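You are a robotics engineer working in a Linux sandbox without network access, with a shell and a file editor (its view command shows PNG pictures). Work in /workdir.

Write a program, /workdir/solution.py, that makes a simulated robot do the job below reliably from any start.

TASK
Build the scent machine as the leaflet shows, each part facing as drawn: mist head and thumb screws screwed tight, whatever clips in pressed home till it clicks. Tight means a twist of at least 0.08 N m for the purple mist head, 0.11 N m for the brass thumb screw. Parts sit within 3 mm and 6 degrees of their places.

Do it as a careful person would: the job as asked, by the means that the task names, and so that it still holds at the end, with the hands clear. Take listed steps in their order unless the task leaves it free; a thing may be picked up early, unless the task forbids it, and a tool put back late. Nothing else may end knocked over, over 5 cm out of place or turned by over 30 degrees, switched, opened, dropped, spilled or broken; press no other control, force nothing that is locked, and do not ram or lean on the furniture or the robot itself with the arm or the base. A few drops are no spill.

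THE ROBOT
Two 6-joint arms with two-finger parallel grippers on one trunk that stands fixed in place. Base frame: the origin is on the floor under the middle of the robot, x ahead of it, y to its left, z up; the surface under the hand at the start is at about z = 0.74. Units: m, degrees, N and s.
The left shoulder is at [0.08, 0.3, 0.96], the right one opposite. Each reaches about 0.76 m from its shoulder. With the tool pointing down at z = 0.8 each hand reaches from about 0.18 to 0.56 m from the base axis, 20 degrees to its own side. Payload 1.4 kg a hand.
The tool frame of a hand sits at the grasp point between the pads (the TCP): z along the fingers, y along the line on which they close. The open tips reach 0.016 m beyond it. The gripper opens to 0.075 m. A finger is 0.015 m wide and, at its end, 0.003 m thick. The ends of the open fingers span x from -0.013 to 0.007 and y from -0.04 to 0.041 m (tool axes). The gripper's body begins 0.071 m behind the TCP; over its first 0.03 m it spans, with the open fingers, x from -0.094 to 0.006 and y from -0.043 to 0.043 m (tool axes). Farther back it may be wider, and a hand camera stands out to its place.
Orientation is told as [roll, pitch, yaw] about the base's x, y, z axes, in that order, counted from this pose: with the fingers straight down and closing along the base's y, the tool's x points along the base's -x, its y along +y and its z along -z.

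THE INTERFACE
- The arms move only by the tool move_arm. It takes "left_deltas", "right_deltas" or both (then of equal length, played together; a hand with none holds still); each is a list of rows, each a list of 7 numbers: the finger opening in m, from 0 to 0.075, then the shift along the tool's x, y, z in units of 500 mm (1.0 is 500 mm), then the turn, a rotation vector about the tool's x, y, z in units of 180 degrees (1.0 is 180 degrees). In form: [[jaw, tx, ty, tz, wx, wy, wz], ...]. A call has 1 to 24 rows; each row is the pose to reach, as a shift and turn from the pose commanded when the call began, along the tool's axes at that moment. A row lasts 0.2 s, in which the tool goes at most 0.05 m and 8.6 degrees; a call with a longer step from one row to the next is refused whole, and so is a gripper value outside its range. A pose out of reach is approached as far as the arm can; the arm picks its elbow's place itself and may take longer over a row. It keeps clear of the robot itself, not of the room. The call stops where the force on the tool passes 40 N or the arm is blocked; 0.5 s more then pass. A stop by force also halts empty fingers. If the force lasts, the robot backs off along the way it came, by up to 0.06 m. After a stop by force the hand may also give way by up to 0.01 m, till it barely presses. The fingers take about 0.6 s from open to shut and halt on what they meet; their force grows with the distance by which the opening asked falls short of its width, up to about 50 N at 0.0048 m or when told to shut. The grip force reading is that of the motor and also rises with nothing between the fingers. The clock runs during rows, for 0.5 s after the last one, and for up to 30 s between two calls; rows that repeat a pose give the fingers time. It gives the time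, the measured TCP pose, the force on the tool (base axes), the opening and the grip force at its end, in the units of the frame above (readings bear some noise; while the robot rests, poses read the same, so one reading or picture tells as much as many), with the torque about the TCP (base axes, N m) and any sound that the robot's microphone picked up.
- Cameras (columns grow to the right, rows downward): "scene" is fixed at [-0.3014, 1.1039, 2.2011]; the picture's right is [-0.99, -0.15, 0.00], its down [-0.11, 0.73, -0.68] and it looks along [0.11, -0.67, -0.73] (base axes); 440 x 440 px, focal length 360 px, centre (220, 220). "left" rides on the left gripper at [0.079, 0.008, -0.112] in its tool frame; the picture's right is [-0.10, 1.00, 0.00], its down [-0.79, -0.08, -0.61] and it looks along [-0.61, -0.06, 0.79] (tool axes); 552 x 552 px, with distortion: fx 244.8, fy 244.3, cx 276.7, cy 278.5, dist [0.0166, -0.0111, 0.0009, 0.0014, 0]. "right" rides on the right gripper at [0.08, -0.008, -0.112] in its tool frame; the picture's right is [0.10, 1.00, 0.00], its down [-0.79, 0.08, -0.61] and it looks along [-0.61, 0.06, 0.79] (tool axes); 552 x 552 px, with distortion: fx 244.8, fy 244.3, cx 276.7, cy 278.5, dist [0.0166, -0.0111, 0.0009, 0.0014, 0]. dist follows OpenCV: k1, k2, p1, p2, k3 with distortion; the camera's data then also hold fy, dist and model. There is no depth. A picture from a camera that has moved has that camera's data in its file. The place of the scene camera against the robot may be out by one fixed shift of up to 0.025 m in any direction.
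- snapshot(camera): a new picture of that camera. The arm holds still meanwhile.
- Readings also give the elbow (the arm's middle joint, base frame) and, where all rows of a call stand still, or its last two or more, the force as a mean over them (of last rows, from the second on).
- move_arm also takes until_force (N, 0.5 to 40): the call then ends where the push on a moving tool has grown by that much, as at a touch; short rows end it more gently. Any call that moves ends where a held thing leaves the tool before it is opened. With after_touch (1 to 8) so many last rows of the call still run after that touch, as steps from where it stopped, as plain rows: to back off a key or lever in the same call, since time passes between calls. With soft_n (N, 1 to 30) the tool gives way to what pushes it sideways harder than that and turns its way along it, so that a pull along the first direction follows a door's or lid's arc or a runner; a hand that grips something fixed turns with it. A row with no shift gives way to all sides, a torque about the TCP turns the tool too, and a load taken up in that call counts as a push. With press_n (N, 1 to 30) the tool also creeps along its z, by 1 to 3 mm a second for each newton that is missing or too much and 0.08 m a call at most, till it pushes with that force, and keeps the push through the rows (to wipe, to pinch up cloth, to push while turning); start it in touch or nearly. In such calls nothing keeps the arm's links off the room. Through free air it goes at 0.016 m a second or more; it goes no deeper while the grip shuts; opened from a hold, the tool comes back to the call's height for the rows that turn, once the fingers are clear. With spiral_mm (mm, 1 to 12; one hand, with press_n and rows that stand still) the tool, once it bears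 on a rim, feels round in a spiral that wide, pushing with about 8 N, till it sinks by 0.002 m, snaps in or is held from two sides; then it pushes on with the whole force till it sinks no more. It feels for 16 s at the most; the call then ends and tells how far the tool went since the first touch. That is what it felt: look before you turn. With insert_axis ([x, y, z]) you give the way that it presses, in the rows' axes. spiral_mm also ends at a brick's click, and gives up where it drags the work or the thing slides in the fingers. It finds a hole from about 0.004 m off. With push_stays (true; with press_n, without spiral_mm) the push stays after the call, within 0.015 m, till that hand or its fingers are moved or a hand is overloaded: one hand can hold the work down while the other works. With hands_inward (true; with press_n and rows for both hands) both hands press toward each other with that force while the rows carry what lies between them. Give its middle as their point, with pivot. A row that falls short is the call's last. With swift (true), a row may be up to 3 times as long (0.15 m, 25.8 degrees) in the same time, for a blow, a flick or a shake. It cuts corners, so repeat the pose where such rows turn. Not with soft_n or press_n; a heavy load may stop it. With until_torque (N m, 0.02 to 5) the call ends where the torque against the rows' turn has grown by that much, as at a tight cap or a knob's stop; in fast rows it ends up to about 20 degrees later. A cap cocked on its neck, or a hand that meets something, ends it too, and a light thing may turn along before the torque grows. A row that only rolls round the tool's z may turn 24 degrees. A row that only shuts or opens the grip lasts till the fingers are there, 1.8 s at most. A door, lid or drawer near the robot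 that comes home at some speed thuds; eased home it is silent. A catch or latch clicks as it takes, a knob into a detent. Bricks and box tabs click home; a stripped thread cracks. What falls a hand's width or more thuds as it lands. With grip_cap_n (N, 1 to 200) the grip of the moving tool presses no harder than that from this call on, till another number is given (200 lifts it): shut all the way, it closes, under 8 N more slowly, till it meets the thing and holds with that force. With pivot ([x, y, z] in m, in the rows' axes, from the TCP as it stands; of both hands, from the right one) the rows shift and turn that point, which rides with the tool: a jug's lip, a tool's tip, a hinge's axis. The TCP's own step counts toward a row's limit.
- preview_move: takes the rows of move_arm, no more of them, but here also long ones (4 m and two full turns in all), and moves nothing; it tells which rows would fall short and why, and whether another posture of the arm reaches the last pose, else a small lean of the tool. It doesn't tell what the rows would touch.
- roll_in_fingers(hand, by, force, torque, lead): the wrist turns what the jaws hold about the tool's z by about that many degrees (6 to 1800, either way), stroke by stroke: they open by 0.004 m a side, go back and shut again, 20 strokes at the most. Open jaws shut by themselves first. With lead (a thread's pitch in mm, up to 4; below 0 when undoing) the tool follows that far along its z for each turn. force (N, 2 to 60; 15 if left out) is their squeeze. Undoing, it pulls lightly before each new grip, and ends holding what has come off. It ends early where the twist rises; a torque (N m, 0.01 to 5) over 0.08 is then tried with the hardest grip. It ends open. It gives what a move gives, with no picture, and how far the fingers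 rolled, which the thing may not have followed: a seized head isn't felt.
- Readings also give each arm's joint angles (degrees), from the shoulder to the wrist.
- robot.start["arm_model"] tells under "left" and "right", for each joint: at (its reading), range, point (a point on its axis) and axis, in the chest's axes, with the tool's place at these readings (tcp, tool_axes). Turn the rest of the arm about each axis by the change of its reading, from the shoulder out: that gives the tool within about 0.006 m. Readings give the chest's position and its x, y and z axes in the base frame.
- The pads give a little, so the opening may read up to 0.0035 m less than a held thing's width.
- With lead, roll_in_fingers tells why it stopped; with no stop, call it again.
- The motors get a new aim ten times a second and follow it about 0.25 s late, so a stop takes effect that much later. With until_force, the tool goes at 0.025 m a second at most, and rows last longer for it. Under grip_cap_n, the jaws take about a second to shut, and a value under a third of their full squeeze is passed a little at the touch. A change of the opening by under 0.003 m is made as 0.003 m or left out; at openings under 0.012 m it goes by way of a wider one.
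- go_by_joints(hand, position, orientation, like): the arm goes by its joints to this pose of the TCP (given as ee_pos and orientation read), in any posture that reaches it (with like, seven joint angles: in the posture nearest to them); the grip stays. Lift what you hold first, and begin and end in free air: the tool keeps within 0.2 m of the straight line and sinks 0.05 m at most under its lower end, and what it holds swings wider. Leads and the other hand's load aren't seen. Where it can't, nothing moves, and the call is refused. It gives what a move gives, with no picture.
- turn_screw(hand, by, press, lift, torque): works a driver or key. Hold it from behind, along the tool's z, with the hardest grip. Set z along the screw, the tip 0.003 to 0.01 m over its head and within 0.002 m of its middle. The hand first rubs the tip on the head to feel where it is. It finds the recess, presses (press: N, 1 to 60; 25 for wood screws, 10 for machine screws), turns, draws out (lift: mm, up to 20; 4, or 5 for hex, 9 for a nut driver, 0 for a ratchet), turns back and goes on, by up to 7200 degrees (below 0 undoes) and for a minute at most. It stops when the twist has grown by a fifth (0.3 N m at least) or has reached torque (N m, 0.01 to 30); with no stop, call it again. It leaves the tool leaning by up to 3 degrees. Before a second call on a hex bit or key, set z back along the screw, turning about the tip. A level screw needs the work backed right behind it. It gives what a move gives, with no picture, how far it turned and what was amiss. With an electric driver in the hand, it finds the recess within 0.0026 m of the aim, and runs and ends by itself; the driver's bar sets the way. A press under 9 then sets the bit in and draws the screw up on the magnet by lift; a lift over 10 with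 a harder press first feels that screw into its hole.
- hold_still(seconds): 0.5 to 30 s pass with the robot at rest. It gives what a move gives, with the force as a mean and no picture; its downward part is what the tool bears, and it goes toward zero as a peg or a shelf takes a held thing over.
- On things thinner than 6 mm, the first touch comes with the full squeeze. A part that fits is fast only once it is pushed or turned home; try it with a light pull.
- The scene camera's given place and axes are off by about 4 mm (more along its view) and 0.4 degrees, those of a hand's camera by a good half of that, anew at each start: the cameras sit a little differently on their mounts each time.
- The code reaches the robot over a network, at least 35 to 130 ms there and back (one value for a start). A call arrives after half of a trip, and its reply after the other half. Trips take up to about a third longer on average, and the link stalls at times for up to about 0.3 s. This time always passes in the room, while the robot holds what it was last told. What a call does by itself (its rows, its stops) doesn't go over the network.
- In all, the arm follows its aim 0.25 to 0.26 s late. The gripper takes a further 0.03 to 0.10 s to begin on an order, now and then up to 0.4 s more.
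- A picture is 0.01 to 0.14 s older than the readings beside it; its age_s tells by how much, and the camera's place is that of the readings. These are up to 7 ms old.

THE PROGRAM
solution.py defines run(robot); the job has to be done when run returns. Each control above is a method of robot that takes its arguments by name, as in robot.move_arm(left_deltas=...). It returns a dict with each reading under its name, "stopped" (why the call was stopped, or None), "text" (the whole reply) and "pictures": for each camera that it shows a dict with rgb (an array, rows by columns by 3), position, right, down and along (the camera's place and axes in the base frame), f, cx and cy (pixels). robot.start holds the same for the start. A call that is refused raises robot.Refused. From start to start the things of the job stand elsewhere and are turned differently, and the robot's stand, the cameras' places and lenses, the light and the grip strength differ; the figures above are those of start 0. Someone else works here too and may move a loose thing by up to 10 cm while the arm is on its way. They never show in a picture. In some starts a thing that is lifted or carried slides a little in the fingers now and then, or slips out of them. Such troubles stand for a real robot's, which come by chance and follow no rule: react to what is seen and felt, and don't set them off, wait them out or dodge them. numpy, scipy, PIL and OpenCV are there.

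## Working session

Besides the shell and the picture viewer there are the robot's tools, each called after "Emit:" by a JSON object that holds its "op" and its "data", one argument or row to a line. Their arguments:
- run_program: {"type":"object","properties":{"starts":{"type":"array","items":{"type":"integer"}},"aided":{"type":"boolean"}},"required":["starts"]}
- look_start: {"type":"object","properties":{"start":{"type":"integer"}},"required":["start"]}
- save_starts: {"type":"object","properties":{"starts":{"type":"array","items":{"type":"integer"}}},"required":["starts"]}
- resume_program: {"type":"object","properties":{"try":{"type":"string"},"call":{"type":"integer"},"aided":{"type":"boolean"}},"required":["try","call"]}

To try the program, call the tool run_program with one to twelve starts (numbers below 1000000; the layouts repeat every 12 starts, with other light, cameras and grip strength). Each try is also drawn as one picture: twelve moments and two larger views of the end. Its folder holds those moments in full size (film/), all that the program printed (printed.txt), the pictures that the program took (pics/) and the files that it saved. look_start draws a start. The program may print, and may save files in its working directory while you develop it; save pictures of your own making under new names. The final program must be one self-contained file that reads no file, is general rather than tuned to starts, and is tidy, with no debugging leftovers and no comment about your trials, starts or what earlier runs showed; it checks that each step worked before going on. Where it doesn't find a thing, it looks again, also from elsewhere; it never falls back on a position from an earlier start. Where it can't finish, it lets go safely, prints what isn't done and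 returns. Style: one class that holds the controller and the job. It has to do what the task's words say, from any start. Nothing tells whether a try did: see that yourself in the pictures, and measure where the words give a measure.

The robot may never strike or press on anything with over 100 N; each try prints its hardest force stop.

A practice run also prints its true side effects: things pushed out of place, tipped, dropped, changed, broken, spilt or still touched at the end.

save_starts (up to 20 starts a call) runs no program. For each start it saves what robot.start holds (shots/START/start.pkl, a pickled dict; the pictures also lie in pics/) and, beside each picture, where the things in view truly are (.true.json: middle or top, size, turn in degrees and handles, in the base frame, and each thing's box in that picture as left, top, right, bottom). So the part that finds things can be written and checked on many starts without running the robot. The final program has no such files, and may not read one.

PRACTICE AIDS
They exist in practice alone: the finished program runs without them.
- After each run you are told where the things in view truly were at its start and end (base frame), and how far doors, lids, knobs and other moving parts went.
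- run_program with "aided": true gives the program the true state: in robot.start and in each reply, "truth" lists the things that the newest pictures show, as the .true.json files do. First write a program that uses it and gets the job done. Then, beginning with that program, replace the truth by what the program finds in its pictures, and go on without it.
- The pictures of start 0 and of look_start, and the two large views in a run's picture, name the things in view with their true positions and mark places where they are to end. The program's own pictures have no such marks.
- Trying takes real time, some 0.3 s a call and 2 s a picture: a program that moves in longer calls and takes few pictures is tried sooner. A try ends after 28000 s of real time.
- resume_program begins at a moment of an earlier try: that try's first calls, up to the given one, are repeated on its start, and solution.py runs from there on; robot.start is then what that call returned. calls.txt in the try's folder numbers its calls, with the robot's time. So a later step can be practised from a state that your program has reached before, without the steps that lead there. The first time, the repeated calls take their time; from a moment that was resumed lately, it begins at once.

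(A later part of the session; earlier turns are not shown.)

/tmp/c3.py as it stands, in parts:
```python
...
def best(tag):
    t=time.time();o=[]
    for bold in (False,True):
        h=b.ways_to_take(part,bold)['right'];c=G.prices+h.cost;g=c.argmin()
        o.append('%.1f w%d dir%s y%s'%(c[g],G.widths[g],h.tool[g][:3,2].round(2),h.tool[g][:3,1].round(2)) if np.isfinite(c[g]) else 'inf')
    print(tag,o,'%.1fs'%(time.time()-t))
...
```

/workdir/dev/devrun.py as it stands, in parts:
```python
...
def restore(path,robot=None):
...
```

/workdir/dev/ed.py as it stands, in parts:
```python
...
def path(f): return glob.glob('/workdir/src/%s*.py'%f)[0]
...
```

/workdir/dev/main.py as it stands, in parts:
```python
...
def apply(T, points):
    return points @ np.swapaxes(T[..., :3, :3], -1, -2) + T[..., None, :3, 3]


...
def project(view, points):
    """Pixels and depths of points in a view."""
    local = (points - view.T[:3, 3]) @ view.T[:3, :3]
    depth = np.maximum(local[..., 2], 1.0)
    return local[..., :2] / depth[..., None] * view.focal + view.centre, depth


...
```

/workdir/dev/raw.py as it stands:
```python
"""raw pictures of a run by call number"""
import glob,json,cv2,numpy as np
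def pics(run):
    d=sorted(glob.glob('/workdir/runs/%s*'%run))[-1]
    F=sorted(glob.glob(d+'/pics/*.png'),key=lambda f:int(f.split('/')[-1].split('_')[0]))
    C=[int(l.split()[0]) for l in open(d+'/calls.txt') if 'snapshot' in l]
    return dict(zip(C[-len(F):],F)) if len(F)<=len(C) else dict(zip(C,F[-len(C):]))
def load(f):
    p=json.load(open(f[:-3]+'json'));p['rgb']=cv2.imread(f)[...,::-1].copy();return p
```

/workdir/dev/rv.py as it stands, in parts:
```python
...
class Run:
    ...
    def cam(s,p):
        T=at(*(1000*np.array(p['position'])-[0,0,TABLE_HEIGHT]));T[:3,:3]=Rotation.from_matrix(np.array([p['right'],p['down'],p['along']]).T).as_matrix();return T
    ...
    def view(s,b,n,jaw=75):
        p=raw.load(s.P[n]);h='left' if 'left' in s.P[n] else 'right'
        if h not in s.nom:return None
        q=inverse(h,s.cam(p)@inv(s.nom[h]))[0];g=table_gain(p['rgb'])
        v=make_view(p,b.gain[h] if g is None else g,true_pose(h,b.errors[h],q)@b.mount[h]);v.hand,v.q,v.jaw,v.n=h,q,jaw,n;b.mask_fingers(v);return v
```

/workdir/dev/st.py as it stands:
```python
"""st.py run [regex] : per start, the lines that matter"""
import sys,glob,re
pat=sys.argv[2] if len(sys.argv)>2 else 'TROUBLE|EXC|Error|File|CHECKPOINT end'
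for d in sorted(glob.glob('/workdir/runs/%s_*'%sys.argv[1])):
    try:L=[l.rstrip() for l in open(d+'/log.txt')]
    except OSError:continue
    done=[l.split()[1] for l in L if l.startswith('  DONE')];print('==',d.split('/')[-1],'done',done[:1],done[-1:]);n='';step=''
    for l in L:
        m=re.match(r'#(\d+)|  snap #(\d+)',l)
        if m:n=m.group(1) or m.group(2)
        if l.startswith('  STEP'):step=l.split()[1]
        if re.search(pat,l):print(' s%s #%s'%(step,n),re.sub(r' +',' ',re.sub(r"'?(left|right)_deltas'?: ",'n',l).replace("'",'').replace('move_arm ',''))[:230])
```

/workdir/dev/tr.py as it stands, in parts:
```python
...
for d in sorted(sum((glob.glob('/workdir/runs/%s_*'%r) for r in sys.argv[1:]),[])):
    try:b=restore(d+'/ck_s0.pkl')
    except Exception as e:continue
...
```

```bash
cd /workdir; python3 dev/st.py 060 | cut -c1-200; python3 - <<'E'
import glob,re
for f in sorted(glob.glob('runs/060_*/log.txt')):
    t=open(f).read();out=[]
    for m in re.finditer(r'STEP (\d+) ([a-z ]+)\n(.*?)DONE \1 ',t,re.S):
        k,kind,b=m.groups()
        L=re.findall(r'TRUE\(ch\) %s \[(.*?)\] yaw (\S+) tilt (\S+)'%kind,b)
        if kind in('mist head','tube','bottle','pump','fan','filter') and L:
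            p=[float(x) for x in L[-1][0].split()];out.append('%s(%.0f,%.0f,%.0f t%s y%s)'%(kind[:4],*p,L[-1][2][:-2],L[-1][1] if kind in('fan','filter') else ''))
        if kind in('cell','card','strap','bridge','wheel','nozzle'):out.append('s' if 'snap' in ''.join(re.findall(r'heard.*',b)) else 'NOSNAP')
    print(f[5:17],' '.join(out))
E
```

```text
== 060_start104 done ['0'] ['17']
 s4 #365  TROUBLE the fingers shut to 2 mm on the card
 s12 #824  TROUBLE the mist head does not sit in its place
 s17 #1493  CHECKPOINT end call 1493 clock 2500 real 2126 cpu 225
== 060_start106 done ['0'] ['17']
 s17 #1561  CHECKPOINT end call 1561 clock 2601 real 2240 cpu 244
== 060_start107 done ['0'] ['17']
 s4 #413  TROUBLE the fingers shut to 57 mm on the card
 s17 #1523  CHECKPOINT end call 1523 clock 2503 real 2134 cpu 213
== 060_start108 done ['0'] ['17']
 s14 #1030  TROUBLE the screw does not go in
 s17 #1517  TROUBLE the nozzle has to be taken in another way
 s17 #1563  CHECKPOINT end call 1563 clock 2571 real 2114 cpu 192
== 060_start109 done ['0'] ['17']
 s #140  TROUBLE the right hand did not get through its move (stopped in row 5 (right hand): the held thing left the tool; the commanded pose is now the measured one)
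 s4 #448  TROUBLE the fingers shut to 0 mm on the card
 s4 #467  TROUBLE the fingers shut to 0 mm on the card
 s17 #1557  TROUBLE the nozzle has to be taken in another way
 s17 #1597  CHECKPOINT end call 1597 clock 2660 real 2199 cpu 243
== 060_start110 done ['0'] ['17']
 s2 #262  TROUBLE the cell is not where it was
 s12 #899  TROUBLE the fingers shut to 50 mm on the mist head
 s17 #1638  CHECKPOINT end call 1638 clock 2804 real 2314 cpu 265
== 060_start115 done ['0'] ['17']
 s #113  TROUBLE the cell is not where it was
 s1 #318  TROUBLE the cell did not click
 s9 #716  TROUBLE the right hand did not get through its move (stopped in row 5 (right hand): the held thing left the tool; the commanded pose is now the measured one)
 s15 #1389  TROUBLE the screw does not go in
 s17 #1671  CHECKPOINT end call 1671 clock 2666 real 2261 cpu 245
== 060_start117 done ['0'] ['17']
 s4 #390  TROUBLE the card has to be taken in another way
 s4 #430  TROUBLE the card cannot be handed over as it is held
 s13 #1019  TROUBLE the cover is not in the fingers as it should be
 s16 #1516  TROUBLE the wheel has to be taken in another way
 s17 #1659  TROUBLE the nozzle has to be taken in another way
 s17 #1700  CHECKPOINT end call 1700 clock 2842 real 2306 cpu 241
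== 060_start123 done ['0'] ['17']
 s7 #557  TROUBLE the fingers shut to 43 mm on the fan
 s7 #669  TROUBLE the fan does not sit in its place
 s13 #1031  TROUBLE the left hand did not get through its move (None)
 s17 #1561  CHECKPOINT end call 1561 clock 2585 real 2138 cpu 218
060_start104 s s s s s s filt(-7,-46,24 t0 y0) fan(-8,-21,24 t0 y1) bott(69,25,27 t0 y) pump(-11,19,29 t0 y) tube(69,26,35 t0 y) s mist(68,25,64 t0 y) s s
060_start106 s s s s s s filt(-8,-46,24 t0 y-180) fan(-7,-22,24 t0 y0) bott(68,26,27 t0 y) pump(-12,19,29 t0 y) tube(68,24,35 t0 y) s mist(67,25,64 t0 y) s s
060_start107 s s s s s s filt(-8,-46,24 t0 y0) fan(-8,-22,24 t0 y0) bott(68,24,27 t0 y) pump(-12,18,29 t0 y) tube(69,26,35 t0 y) s mist(68,25,64 t0 y) s s
060_start108 s s s s s s filt(-8,-46,24 t0 y-180) fan(-8,-22,24 t0 y179) bott(69,24,27 t0 y) pump(-12,18,29 t0 y) tube(69,24,35 t0 y) s mist(69,24,64 t0 y) s s
060_start109 s s s s s s filt(-8,-46,24 t0 y0) fan(-8,-22,24 t0 y0) bott(68,26,27 t0 y) pump(-12,19,29 t0 y) tube(67,25,35 t0 y) s mist(68,25,64 t0 y) s s
060_start110 s s s s s s filt(-8,-46,24 t0 y0) fan(-8,-22,24 t0 y1) bott(67,25,27 t0 y) pump(-12,18,29 t0 y) tube(66,25,35 t0 y) s mist(67,26,64 t0 y) s s
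060_start115 s s s s s s filt(-8,-46,24 t0 y-1) fan(-8,-22,24 t0 y179) bott(68,24,27 t0 y) pump(-13,18,29 t0 y) tube(66,24,35 t0 y) s mist(68,25,64 t0 y) s s
060_start117 s s s s s s filt(-7,-46,24 t0 y-180) fan(-8,-22,24 t0 y-180) bott(68,25,27 t0 y) pump(-12,18,29 t0 y) tube(68,24,35 t0 y) s mist(68,25,64 t0 y) s s
060_start123 s s s s s s filt(-8,-45,24 t0 y0) fan(-8,-22,24 t0 y0) bott(68,25,27 t0 y) pump(-12,19,29 t0 y) tube(68,24,35 t0 y) s mist(68,25,64 t0 y) s s
```

```bash
cd /workdir; ls pics | tr '\n' ' ' | cut -c1-1500; ls; cat start0/pics/000_scene.true.json 2>/dev/null | head -c 1500
```

```text
leaf.png m.png m1.png m2.png m44.png 
dev
found77.pkl
found89.pkl
found91.pkl
found95.pkl
pics
runs
shots
solution.py
src
src_047
src_048
src_051
src_053
src_057
src_060
start0
```

View /workdir/pics/leaf.png

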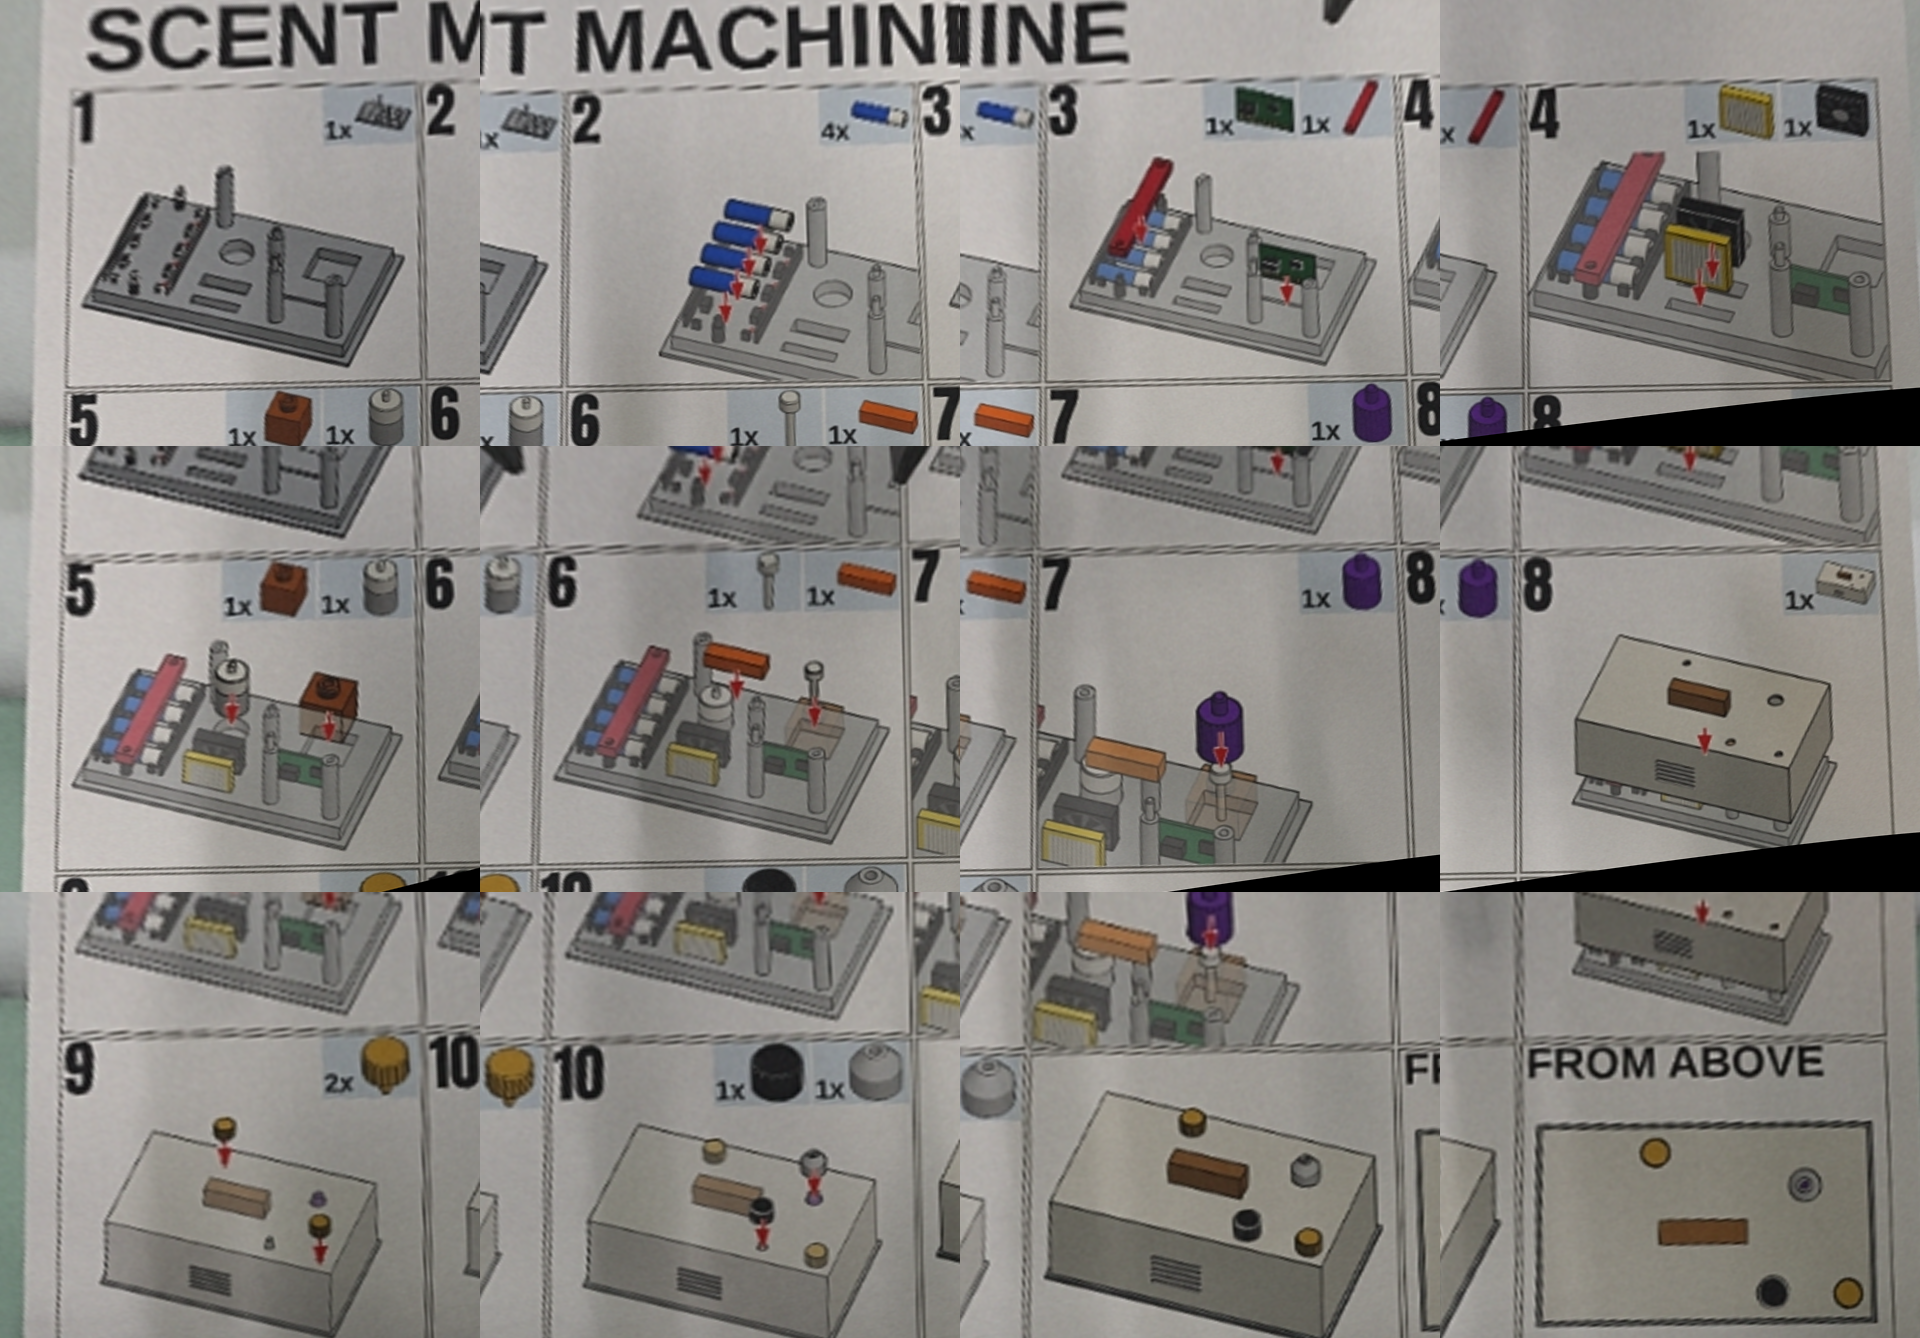

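```bash
cd /workdir; cat > /tmp/lf.py <<'E'
import sys;sys.path.insert(0,'/workdir/dev')
from rv import *
rows=[]
for run in ['057_start%d'%k for k in range(96,104)]+['060_start104','060_start117','060_start106','060_start107']:
    R=Run(run);b=restore(R.d+'/ck_s0.pkl');L=b.large['leaflet'].T
    if L is None:print(run,'none');continue
    def face(u,v):return np.stack([u,-96.5+134.5*v/265+0*u,v+0*u],-1)
    U,V=np.meshgrid(np.arange(-130,130,.45),np.arange(255,155,-.45))
    P=apply(L,face(U,V).reshape(-1,3));best=[]
    for n,f in R.P.items():
        import json
        j=json.load(open(f[:-4]+'.json'));j=j.get('camera_data',j)
        try:T=R.cam(j)
        except Exception:print(j.keys());raise
        c=apply(inv(T),P[::997]);px=c[:,:2]/c[:,2:]*245+277
        if (c[:,2]>0).all() and (px[:,0]>5).all() and (px[:,0]<547).all() and (px[:,1]>5).all() and (px[:,1]<330).all():
            best.append((cv2.contourArea(cv2.convexHull(px.astype('f4'))),n))
    out=[]
    for a,n in sorted(best)[::-1][:1]:
        v=R.view(b,n);p=raw.load(R.P[n]);px=project(v,P)[0].reshape(*U.shape,2).astype('f4')
        im=cv2.remap((v.image/64).clip(0,255).astype('u1'),px,None,cv2.INTER_CUBIC)[...,::-1].copy();cv2.putText(im,run[9:],(3,15),0,.5,(0,0,255));rows.append(im)
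while len(rows)%3:rows.append(rows[0]*0)
cv2.imwrite('pics/m.png',np.vstack([np.hstack(rows[k:k+3]) for k in range(0,len(rows),3)]))
E
python3 /tmp/lf.py
```

```text
(no output)
```

View /workdir/pics/m.png

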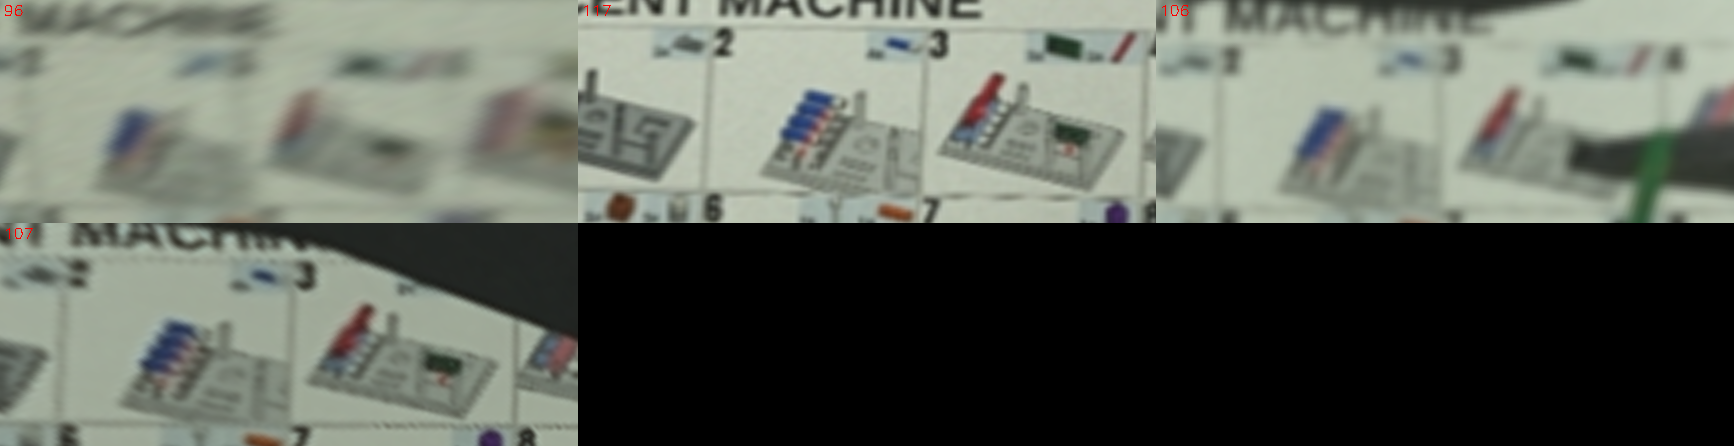

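```bash
cd /workdir; sed -i 's/np.arange(-130,130,.45),np.arange(255,155,-.45)/np.arange(-10,210,.4),np.arange(170,70,-.4)/' /tmp/lf.py; python3 /tmp/lf.py; cp pics/m.png pics/m1.png; sed -i 's/np.arange(-10,210,.4)/np.arange(-210,10,.4)/' /tmp/lf.py; python3 /tmp/lf.py
```

```text
(no output)
```

View /workdir/pics/m.png

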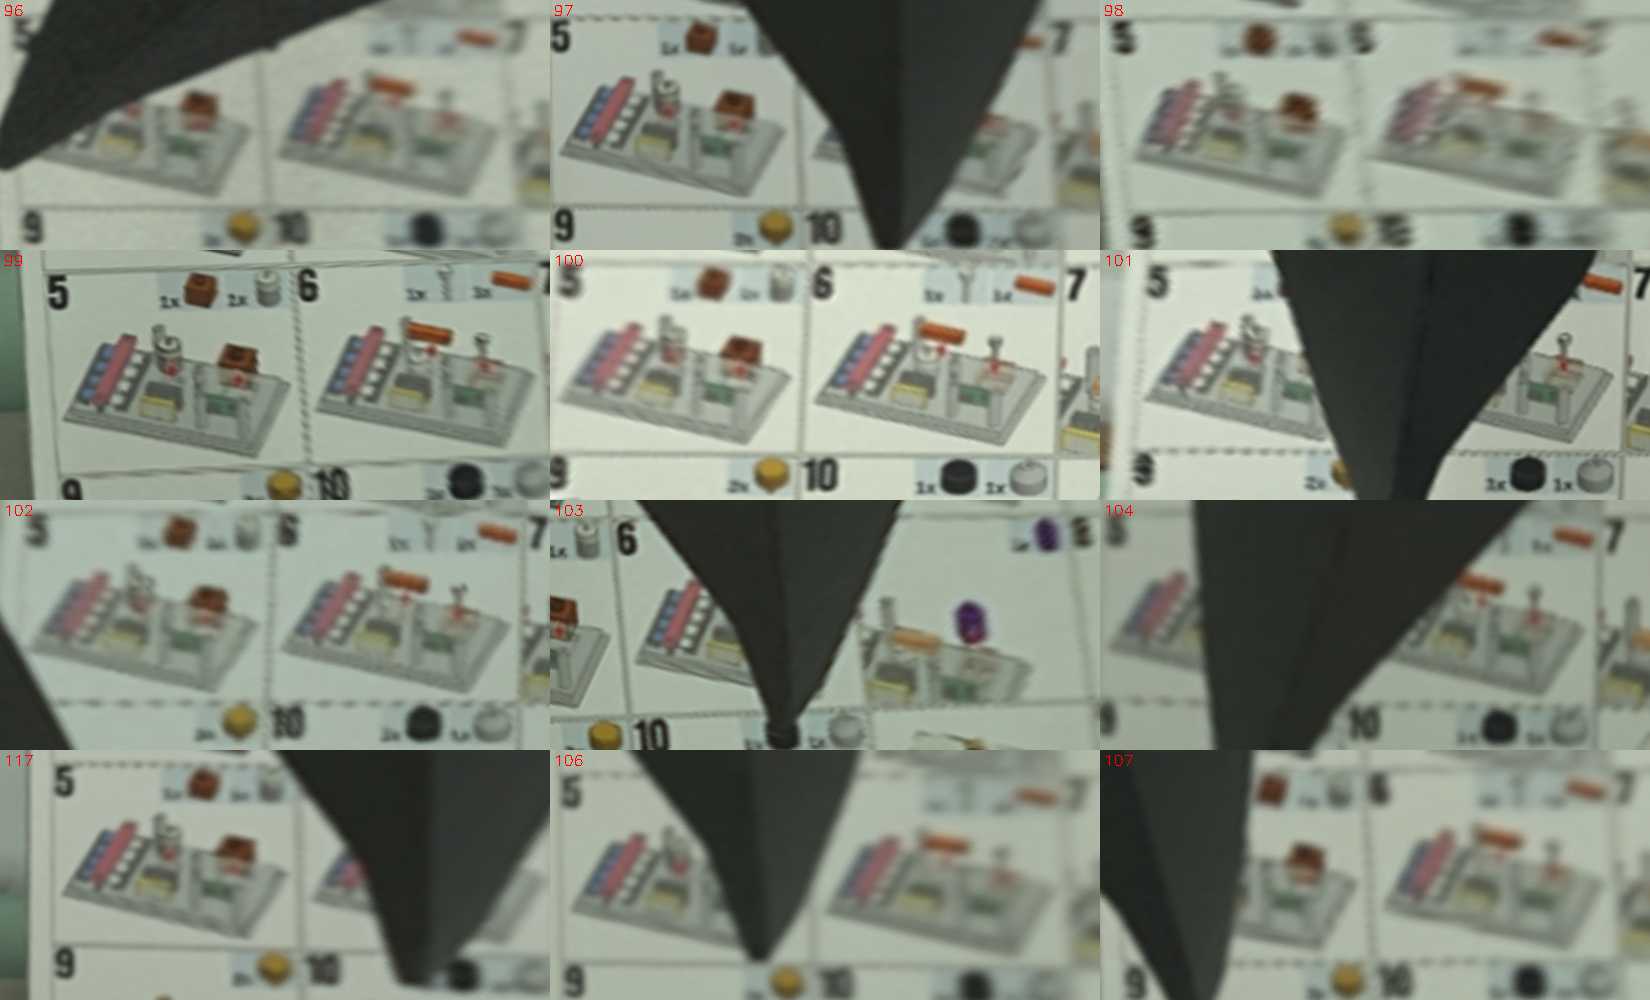

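```bash
cd /workdir; python3 - <<'E'
import glob,re
for f in sorted(glob.glob('runs/060_*/log.txt')):
    t=open(f).read();out=[]
    for m in re.finditer(r'STEP (\d+) ([a-z ]+)\n(.*?)DONE \1 ',t,re.S):
        k,kind,b=m.groups()
        if kind in('cell','card','strap','bridge'):
            L=re.findall(r'TRUE\(ch\) %s \[(.*?)\] yaw (\S+) tilt (\S+)'%kind,b)
            if L:p=[float(x) for x in L[-1][0].split()];out.append('%s(%.0f,%.0f,%.0f y%s t%s)'%(kind[:2],*p,L[-1][1],L[-1][2][:-2]))
    print(f[9:17],' '.join(out))
E
python3 dev/lg.py 060_start104 775 850 'settled|anchor|register|vote|spot|rose|  held|by machine|snap|anew|raised' | cut -c1-170
```

```text
start104 ce(-74,-38,28 y0 t0) ce(-75,39,29 y0 t172) ce(-75,-12,28 y0 t115) ce(-74,13,28 y-1 t82) ca(66,-24,26 y0 t1) st(-75,-0,36 y-180 t0) br(5,17,54 y-179 t0)
start106 ce(-75,-38,28 y-1 t19) ce(-74,39,28 y0 t28) ce(-74,-13,27 y0 t56) ce(-75,12,28 y0 t134) ca(67,-24,27 y0 t3) st(-75,0,36 y-180 t0) br(5,18,54 y0 t0)
start107 ce(-75,-37,30 y0 t65) ce(-75,39,28 y0 t62) ce(-75,-12,27 y-1 t80) ce(-75,13,26 y-2 t175) ca(66,-25,27 y-1 t3) st(-75,0,36 y0 t0) br(5,18,54 y-1 t0)
start108 ce(-75,-38,28 y-1 t4) ce(-75,39,30 y0 t154) ce(-75,-13,28 y0 t15) ce(-74,13,28 y0 t106) ca(65,-25,26 y0 t2) st(-75,-0,36 y-180 t0) br(6,18,54 y0 t0)
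start109 ce(-75,-40,30 y-1 t16) ce(-75,38,29 y2 t67) ce(-75,-12,28 y1 t82) ce(-75,12,30 y0 t29) ca(66,-24,26 y0 t1) st(-75,0,36 y-179 t0) br(5,18,54 y-179 t0)
start110 ce(-74,-39,30 y1 t4) ce(-75,37,30 y0 t134) ce(-75,-13,27 y1 t157) ce(-75,12,28 y0 t40) ca(66,-24,27 y0 t2) st(-75,0,36 y1 t0) br(4,18,55 y-1 t0)
start115 ce(-75,-37,30 y3 t7) ce(-74,38,25 y1 t28) ce(-74,39,25 y1 t27) ce(-74,39,25 y1 t27) ca(67,-24,26 y0 t2) st(-75,0,36 y0 t0) br(4,18,54 y-180 t0)
start117 ce(-75,-38,30 y-1 t14) ce(-75,38,29 y3 t47) ce(-75,-13,27 y0 t27) ce(-75,13,28 y0 t131) ca(66,-25,26 y0 t1) st(-75,0,36 y0 t0) br(5,18,54 y-179 t0)
start123 ce(-75,-38,28 y-1 t10) ce(-74,39,28 y1 t43) ce(-75,-12,28 y0 t18) ce(-75,13,28 y0 t46) ca(66,-25,26 y0 t2) st(-75,0,36 y-180 t0) br(5,18,54 y-180 t0)
#777 t1298 r {n2, grip_cap_n: 45} F[0.2, 0.4, 0.6] w28.6 g42
779 HELD mist head 0.8 [-1.2 -0.0 -0.7 0.0 -0.1 0.0]
779 handover 0.4 [520. -50. 150.] [ 0.3 0.9 -0.2] [ 0. -0.9 -0.3] 30.00
784 HELD mist head 0.7 [-1.2 -0.2 -0.7 0.0 -0.1 -0.0]
786 before mist head 1.19 0.75 [-2.08 -5.6 0.03 1.45 -0.91 -0.88]
#790 t1324 l {n2, grip_cap_n: 45} F[-0.4, 0.6, 0.3] w28.8 g42
798 HELD mist head slid 1.1 [-4.0 -0.4 5.1 0.2 0.6 0.2]
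801 HELD mist head 1.3 [-0.0 0.0 0.3 -0.0 0.1 -0.0]
803 HELD mist head 1.3 [-0.2 0.0 0.6 -0.0 0.1 -0.0]
808 HELD mist head 1.3 [-0.3 0. 0.8 -0.1 0.3 -0.1]
809 TRUE(ch) mist head [70.6 21.2 94. ] yaw 59 tilt 3.0
814 bear 7 [-2.0 4.6 -8.8 1.4 0.3 -0.0]
814 lift [-1.6 4.1 1.7]
817 in line mist head [-1.6 3.2 1.7 1.4 -0.1 -0.2]
824 is_in mist head 1.04 0.61 [ -4.15 5.65 4.94 -14.82 0.88 0. ]
824 TRUE(ch) mist head [61.6 20.0 72. ] yaw 47 tilt 16.0
824 TROUBLE the mist head does not sit in its place
832 is_in mist head 1.01 0.59 [ -3.72 6.34 5.3 -15.91 2.27 0. ]
832 TRUE(ch) mist head [61.6 20.0 72. ] yaw 47 tilt 16.0
836 examine mist head 1.16 0.68 [-0.57 -0.51 0.77 0.51 -0.86 -2.24]
836 plan mist head 0.2 left [] 30.0 [1.5 0. 4. ] tilts 15.4 0.0 z 64.0 [0.2, 20.1, 1.9, 20.2]
838 before mist head 1.07 0.61 [-0.68 0.22 -0.16 -2.26 0.71 -2.05]
#842 t1411 l {n2, grip_cap_n: 45} F[0.0, 1.3, -0.3] w29.1 g41
847 HELD mist head slid 1.1 [-6.0 -0.4 2.9 -0.5 4.8 0.2 ]
849 HELD mist head 1.1 [-0.1 0.0 0.1 -0.0 -0.0 -0. ]
```

View /workdir/pics/m.png

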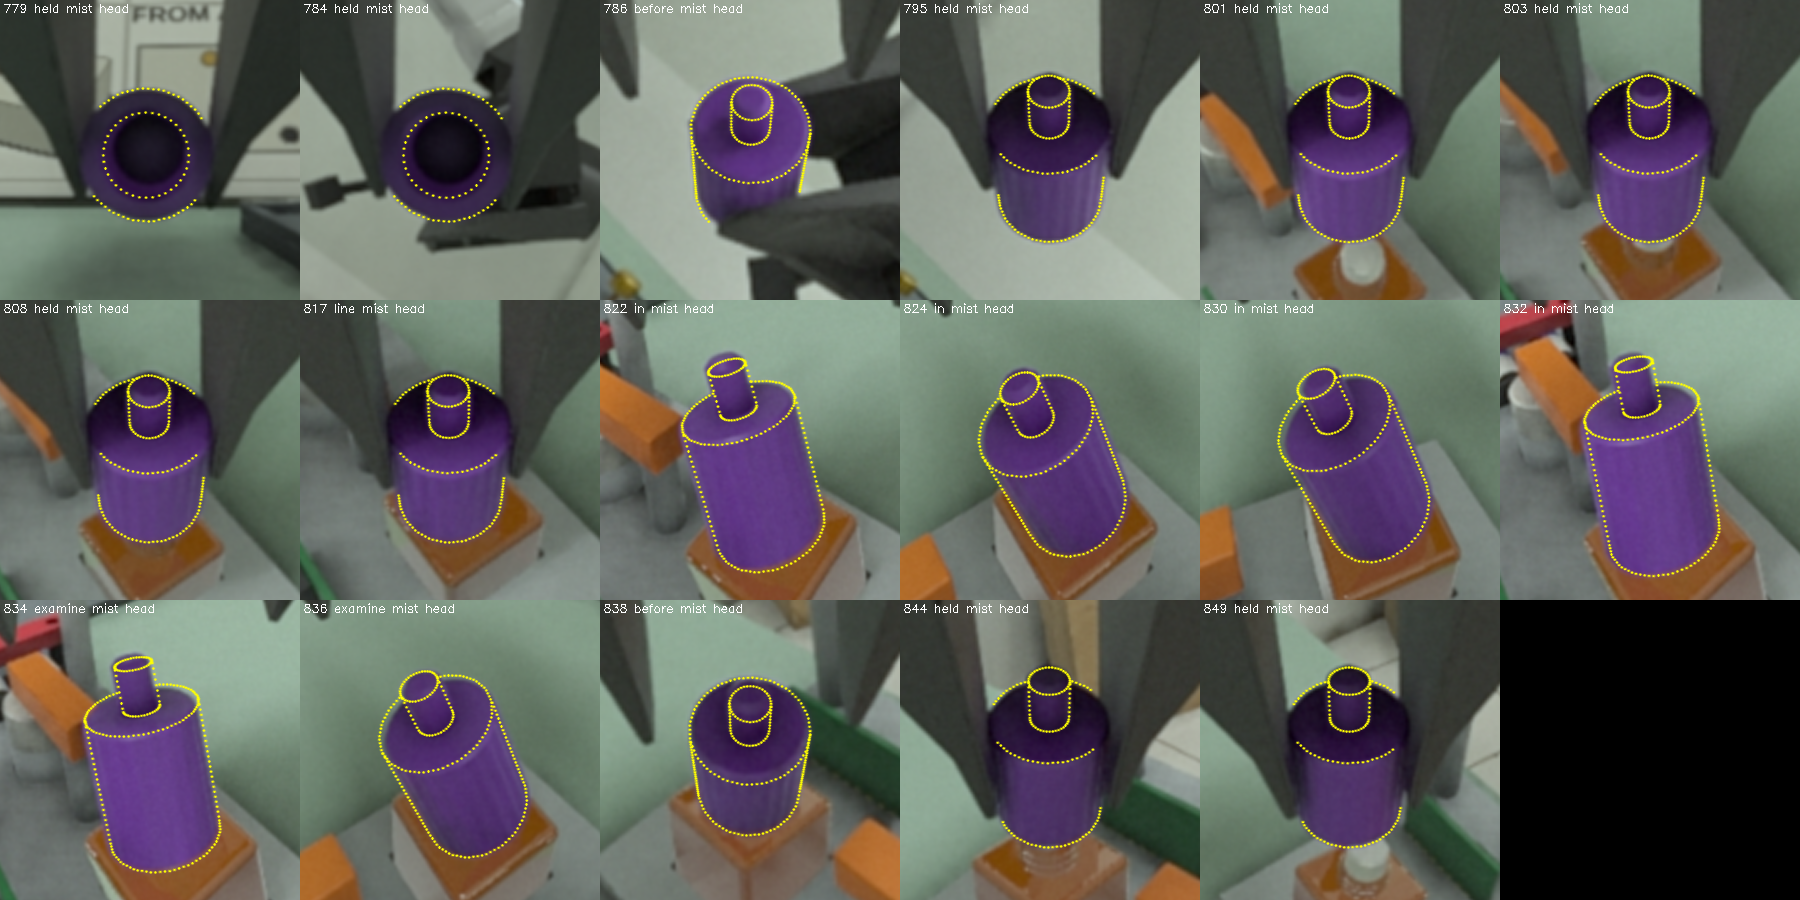

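```bash
cd /workdir; ls; ls src; wc -l src/*; cat dev/build.py; cat solution.py
```

```text
dev
found77.pkl
found89.pkl
found91.pkl
found95.pkl
pics
runs
shots
solution.py
src
src_047
src_048
src_051
src_053
src_057
src_060
start0
a_geom.py
b_shapes.py
c_vision.py
d_search.py
e_plan.py
f_grasp.py
m_class.py
n_see.py
o_move.py
p_survey.py
q_handle.py
r_job.py
   292 src/a_geom.py
    97 src/b_shapes.py
   118 src/c_vision.py
   306 src/d_search.py
   122 src/e_plan.py
   120 src/f_grasp.py
    74 src/m_class.py
   304 src/n_see.py
   171 src/o_move.py
   159 src/p_survey.py
   434 src/q_handle.py
   516 src/r_job.py
  2713 total
"""python3 dev/build.py [final]: joins src/*.py into dev/main.py (and, with 'final', strips #DBG lines into solution.py)"""
import glob,sys
src=''.join(open(f).read() for f in sorted(glob.glob('/workdir/src/[a-z]_*.py')))
open('/workdir/dev/main.py','w').write(src)
if 'final' in sys.argv:
    open('/workdir/solution.py','w').write(''.join(l for l in src.splitlines(True) if '#DBG' not in l).rstrip()+'\n')
import sys;sys.path.insert(0,'/workdir/dev')
from devrun import *
def run(robot):
    Dev(Spy(robot)).go(-1,99)
    import resource;open('log.txt','a').write('RSS %d MB\n'%(resource.getrusage(0).ru_maxrss/1024))
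```

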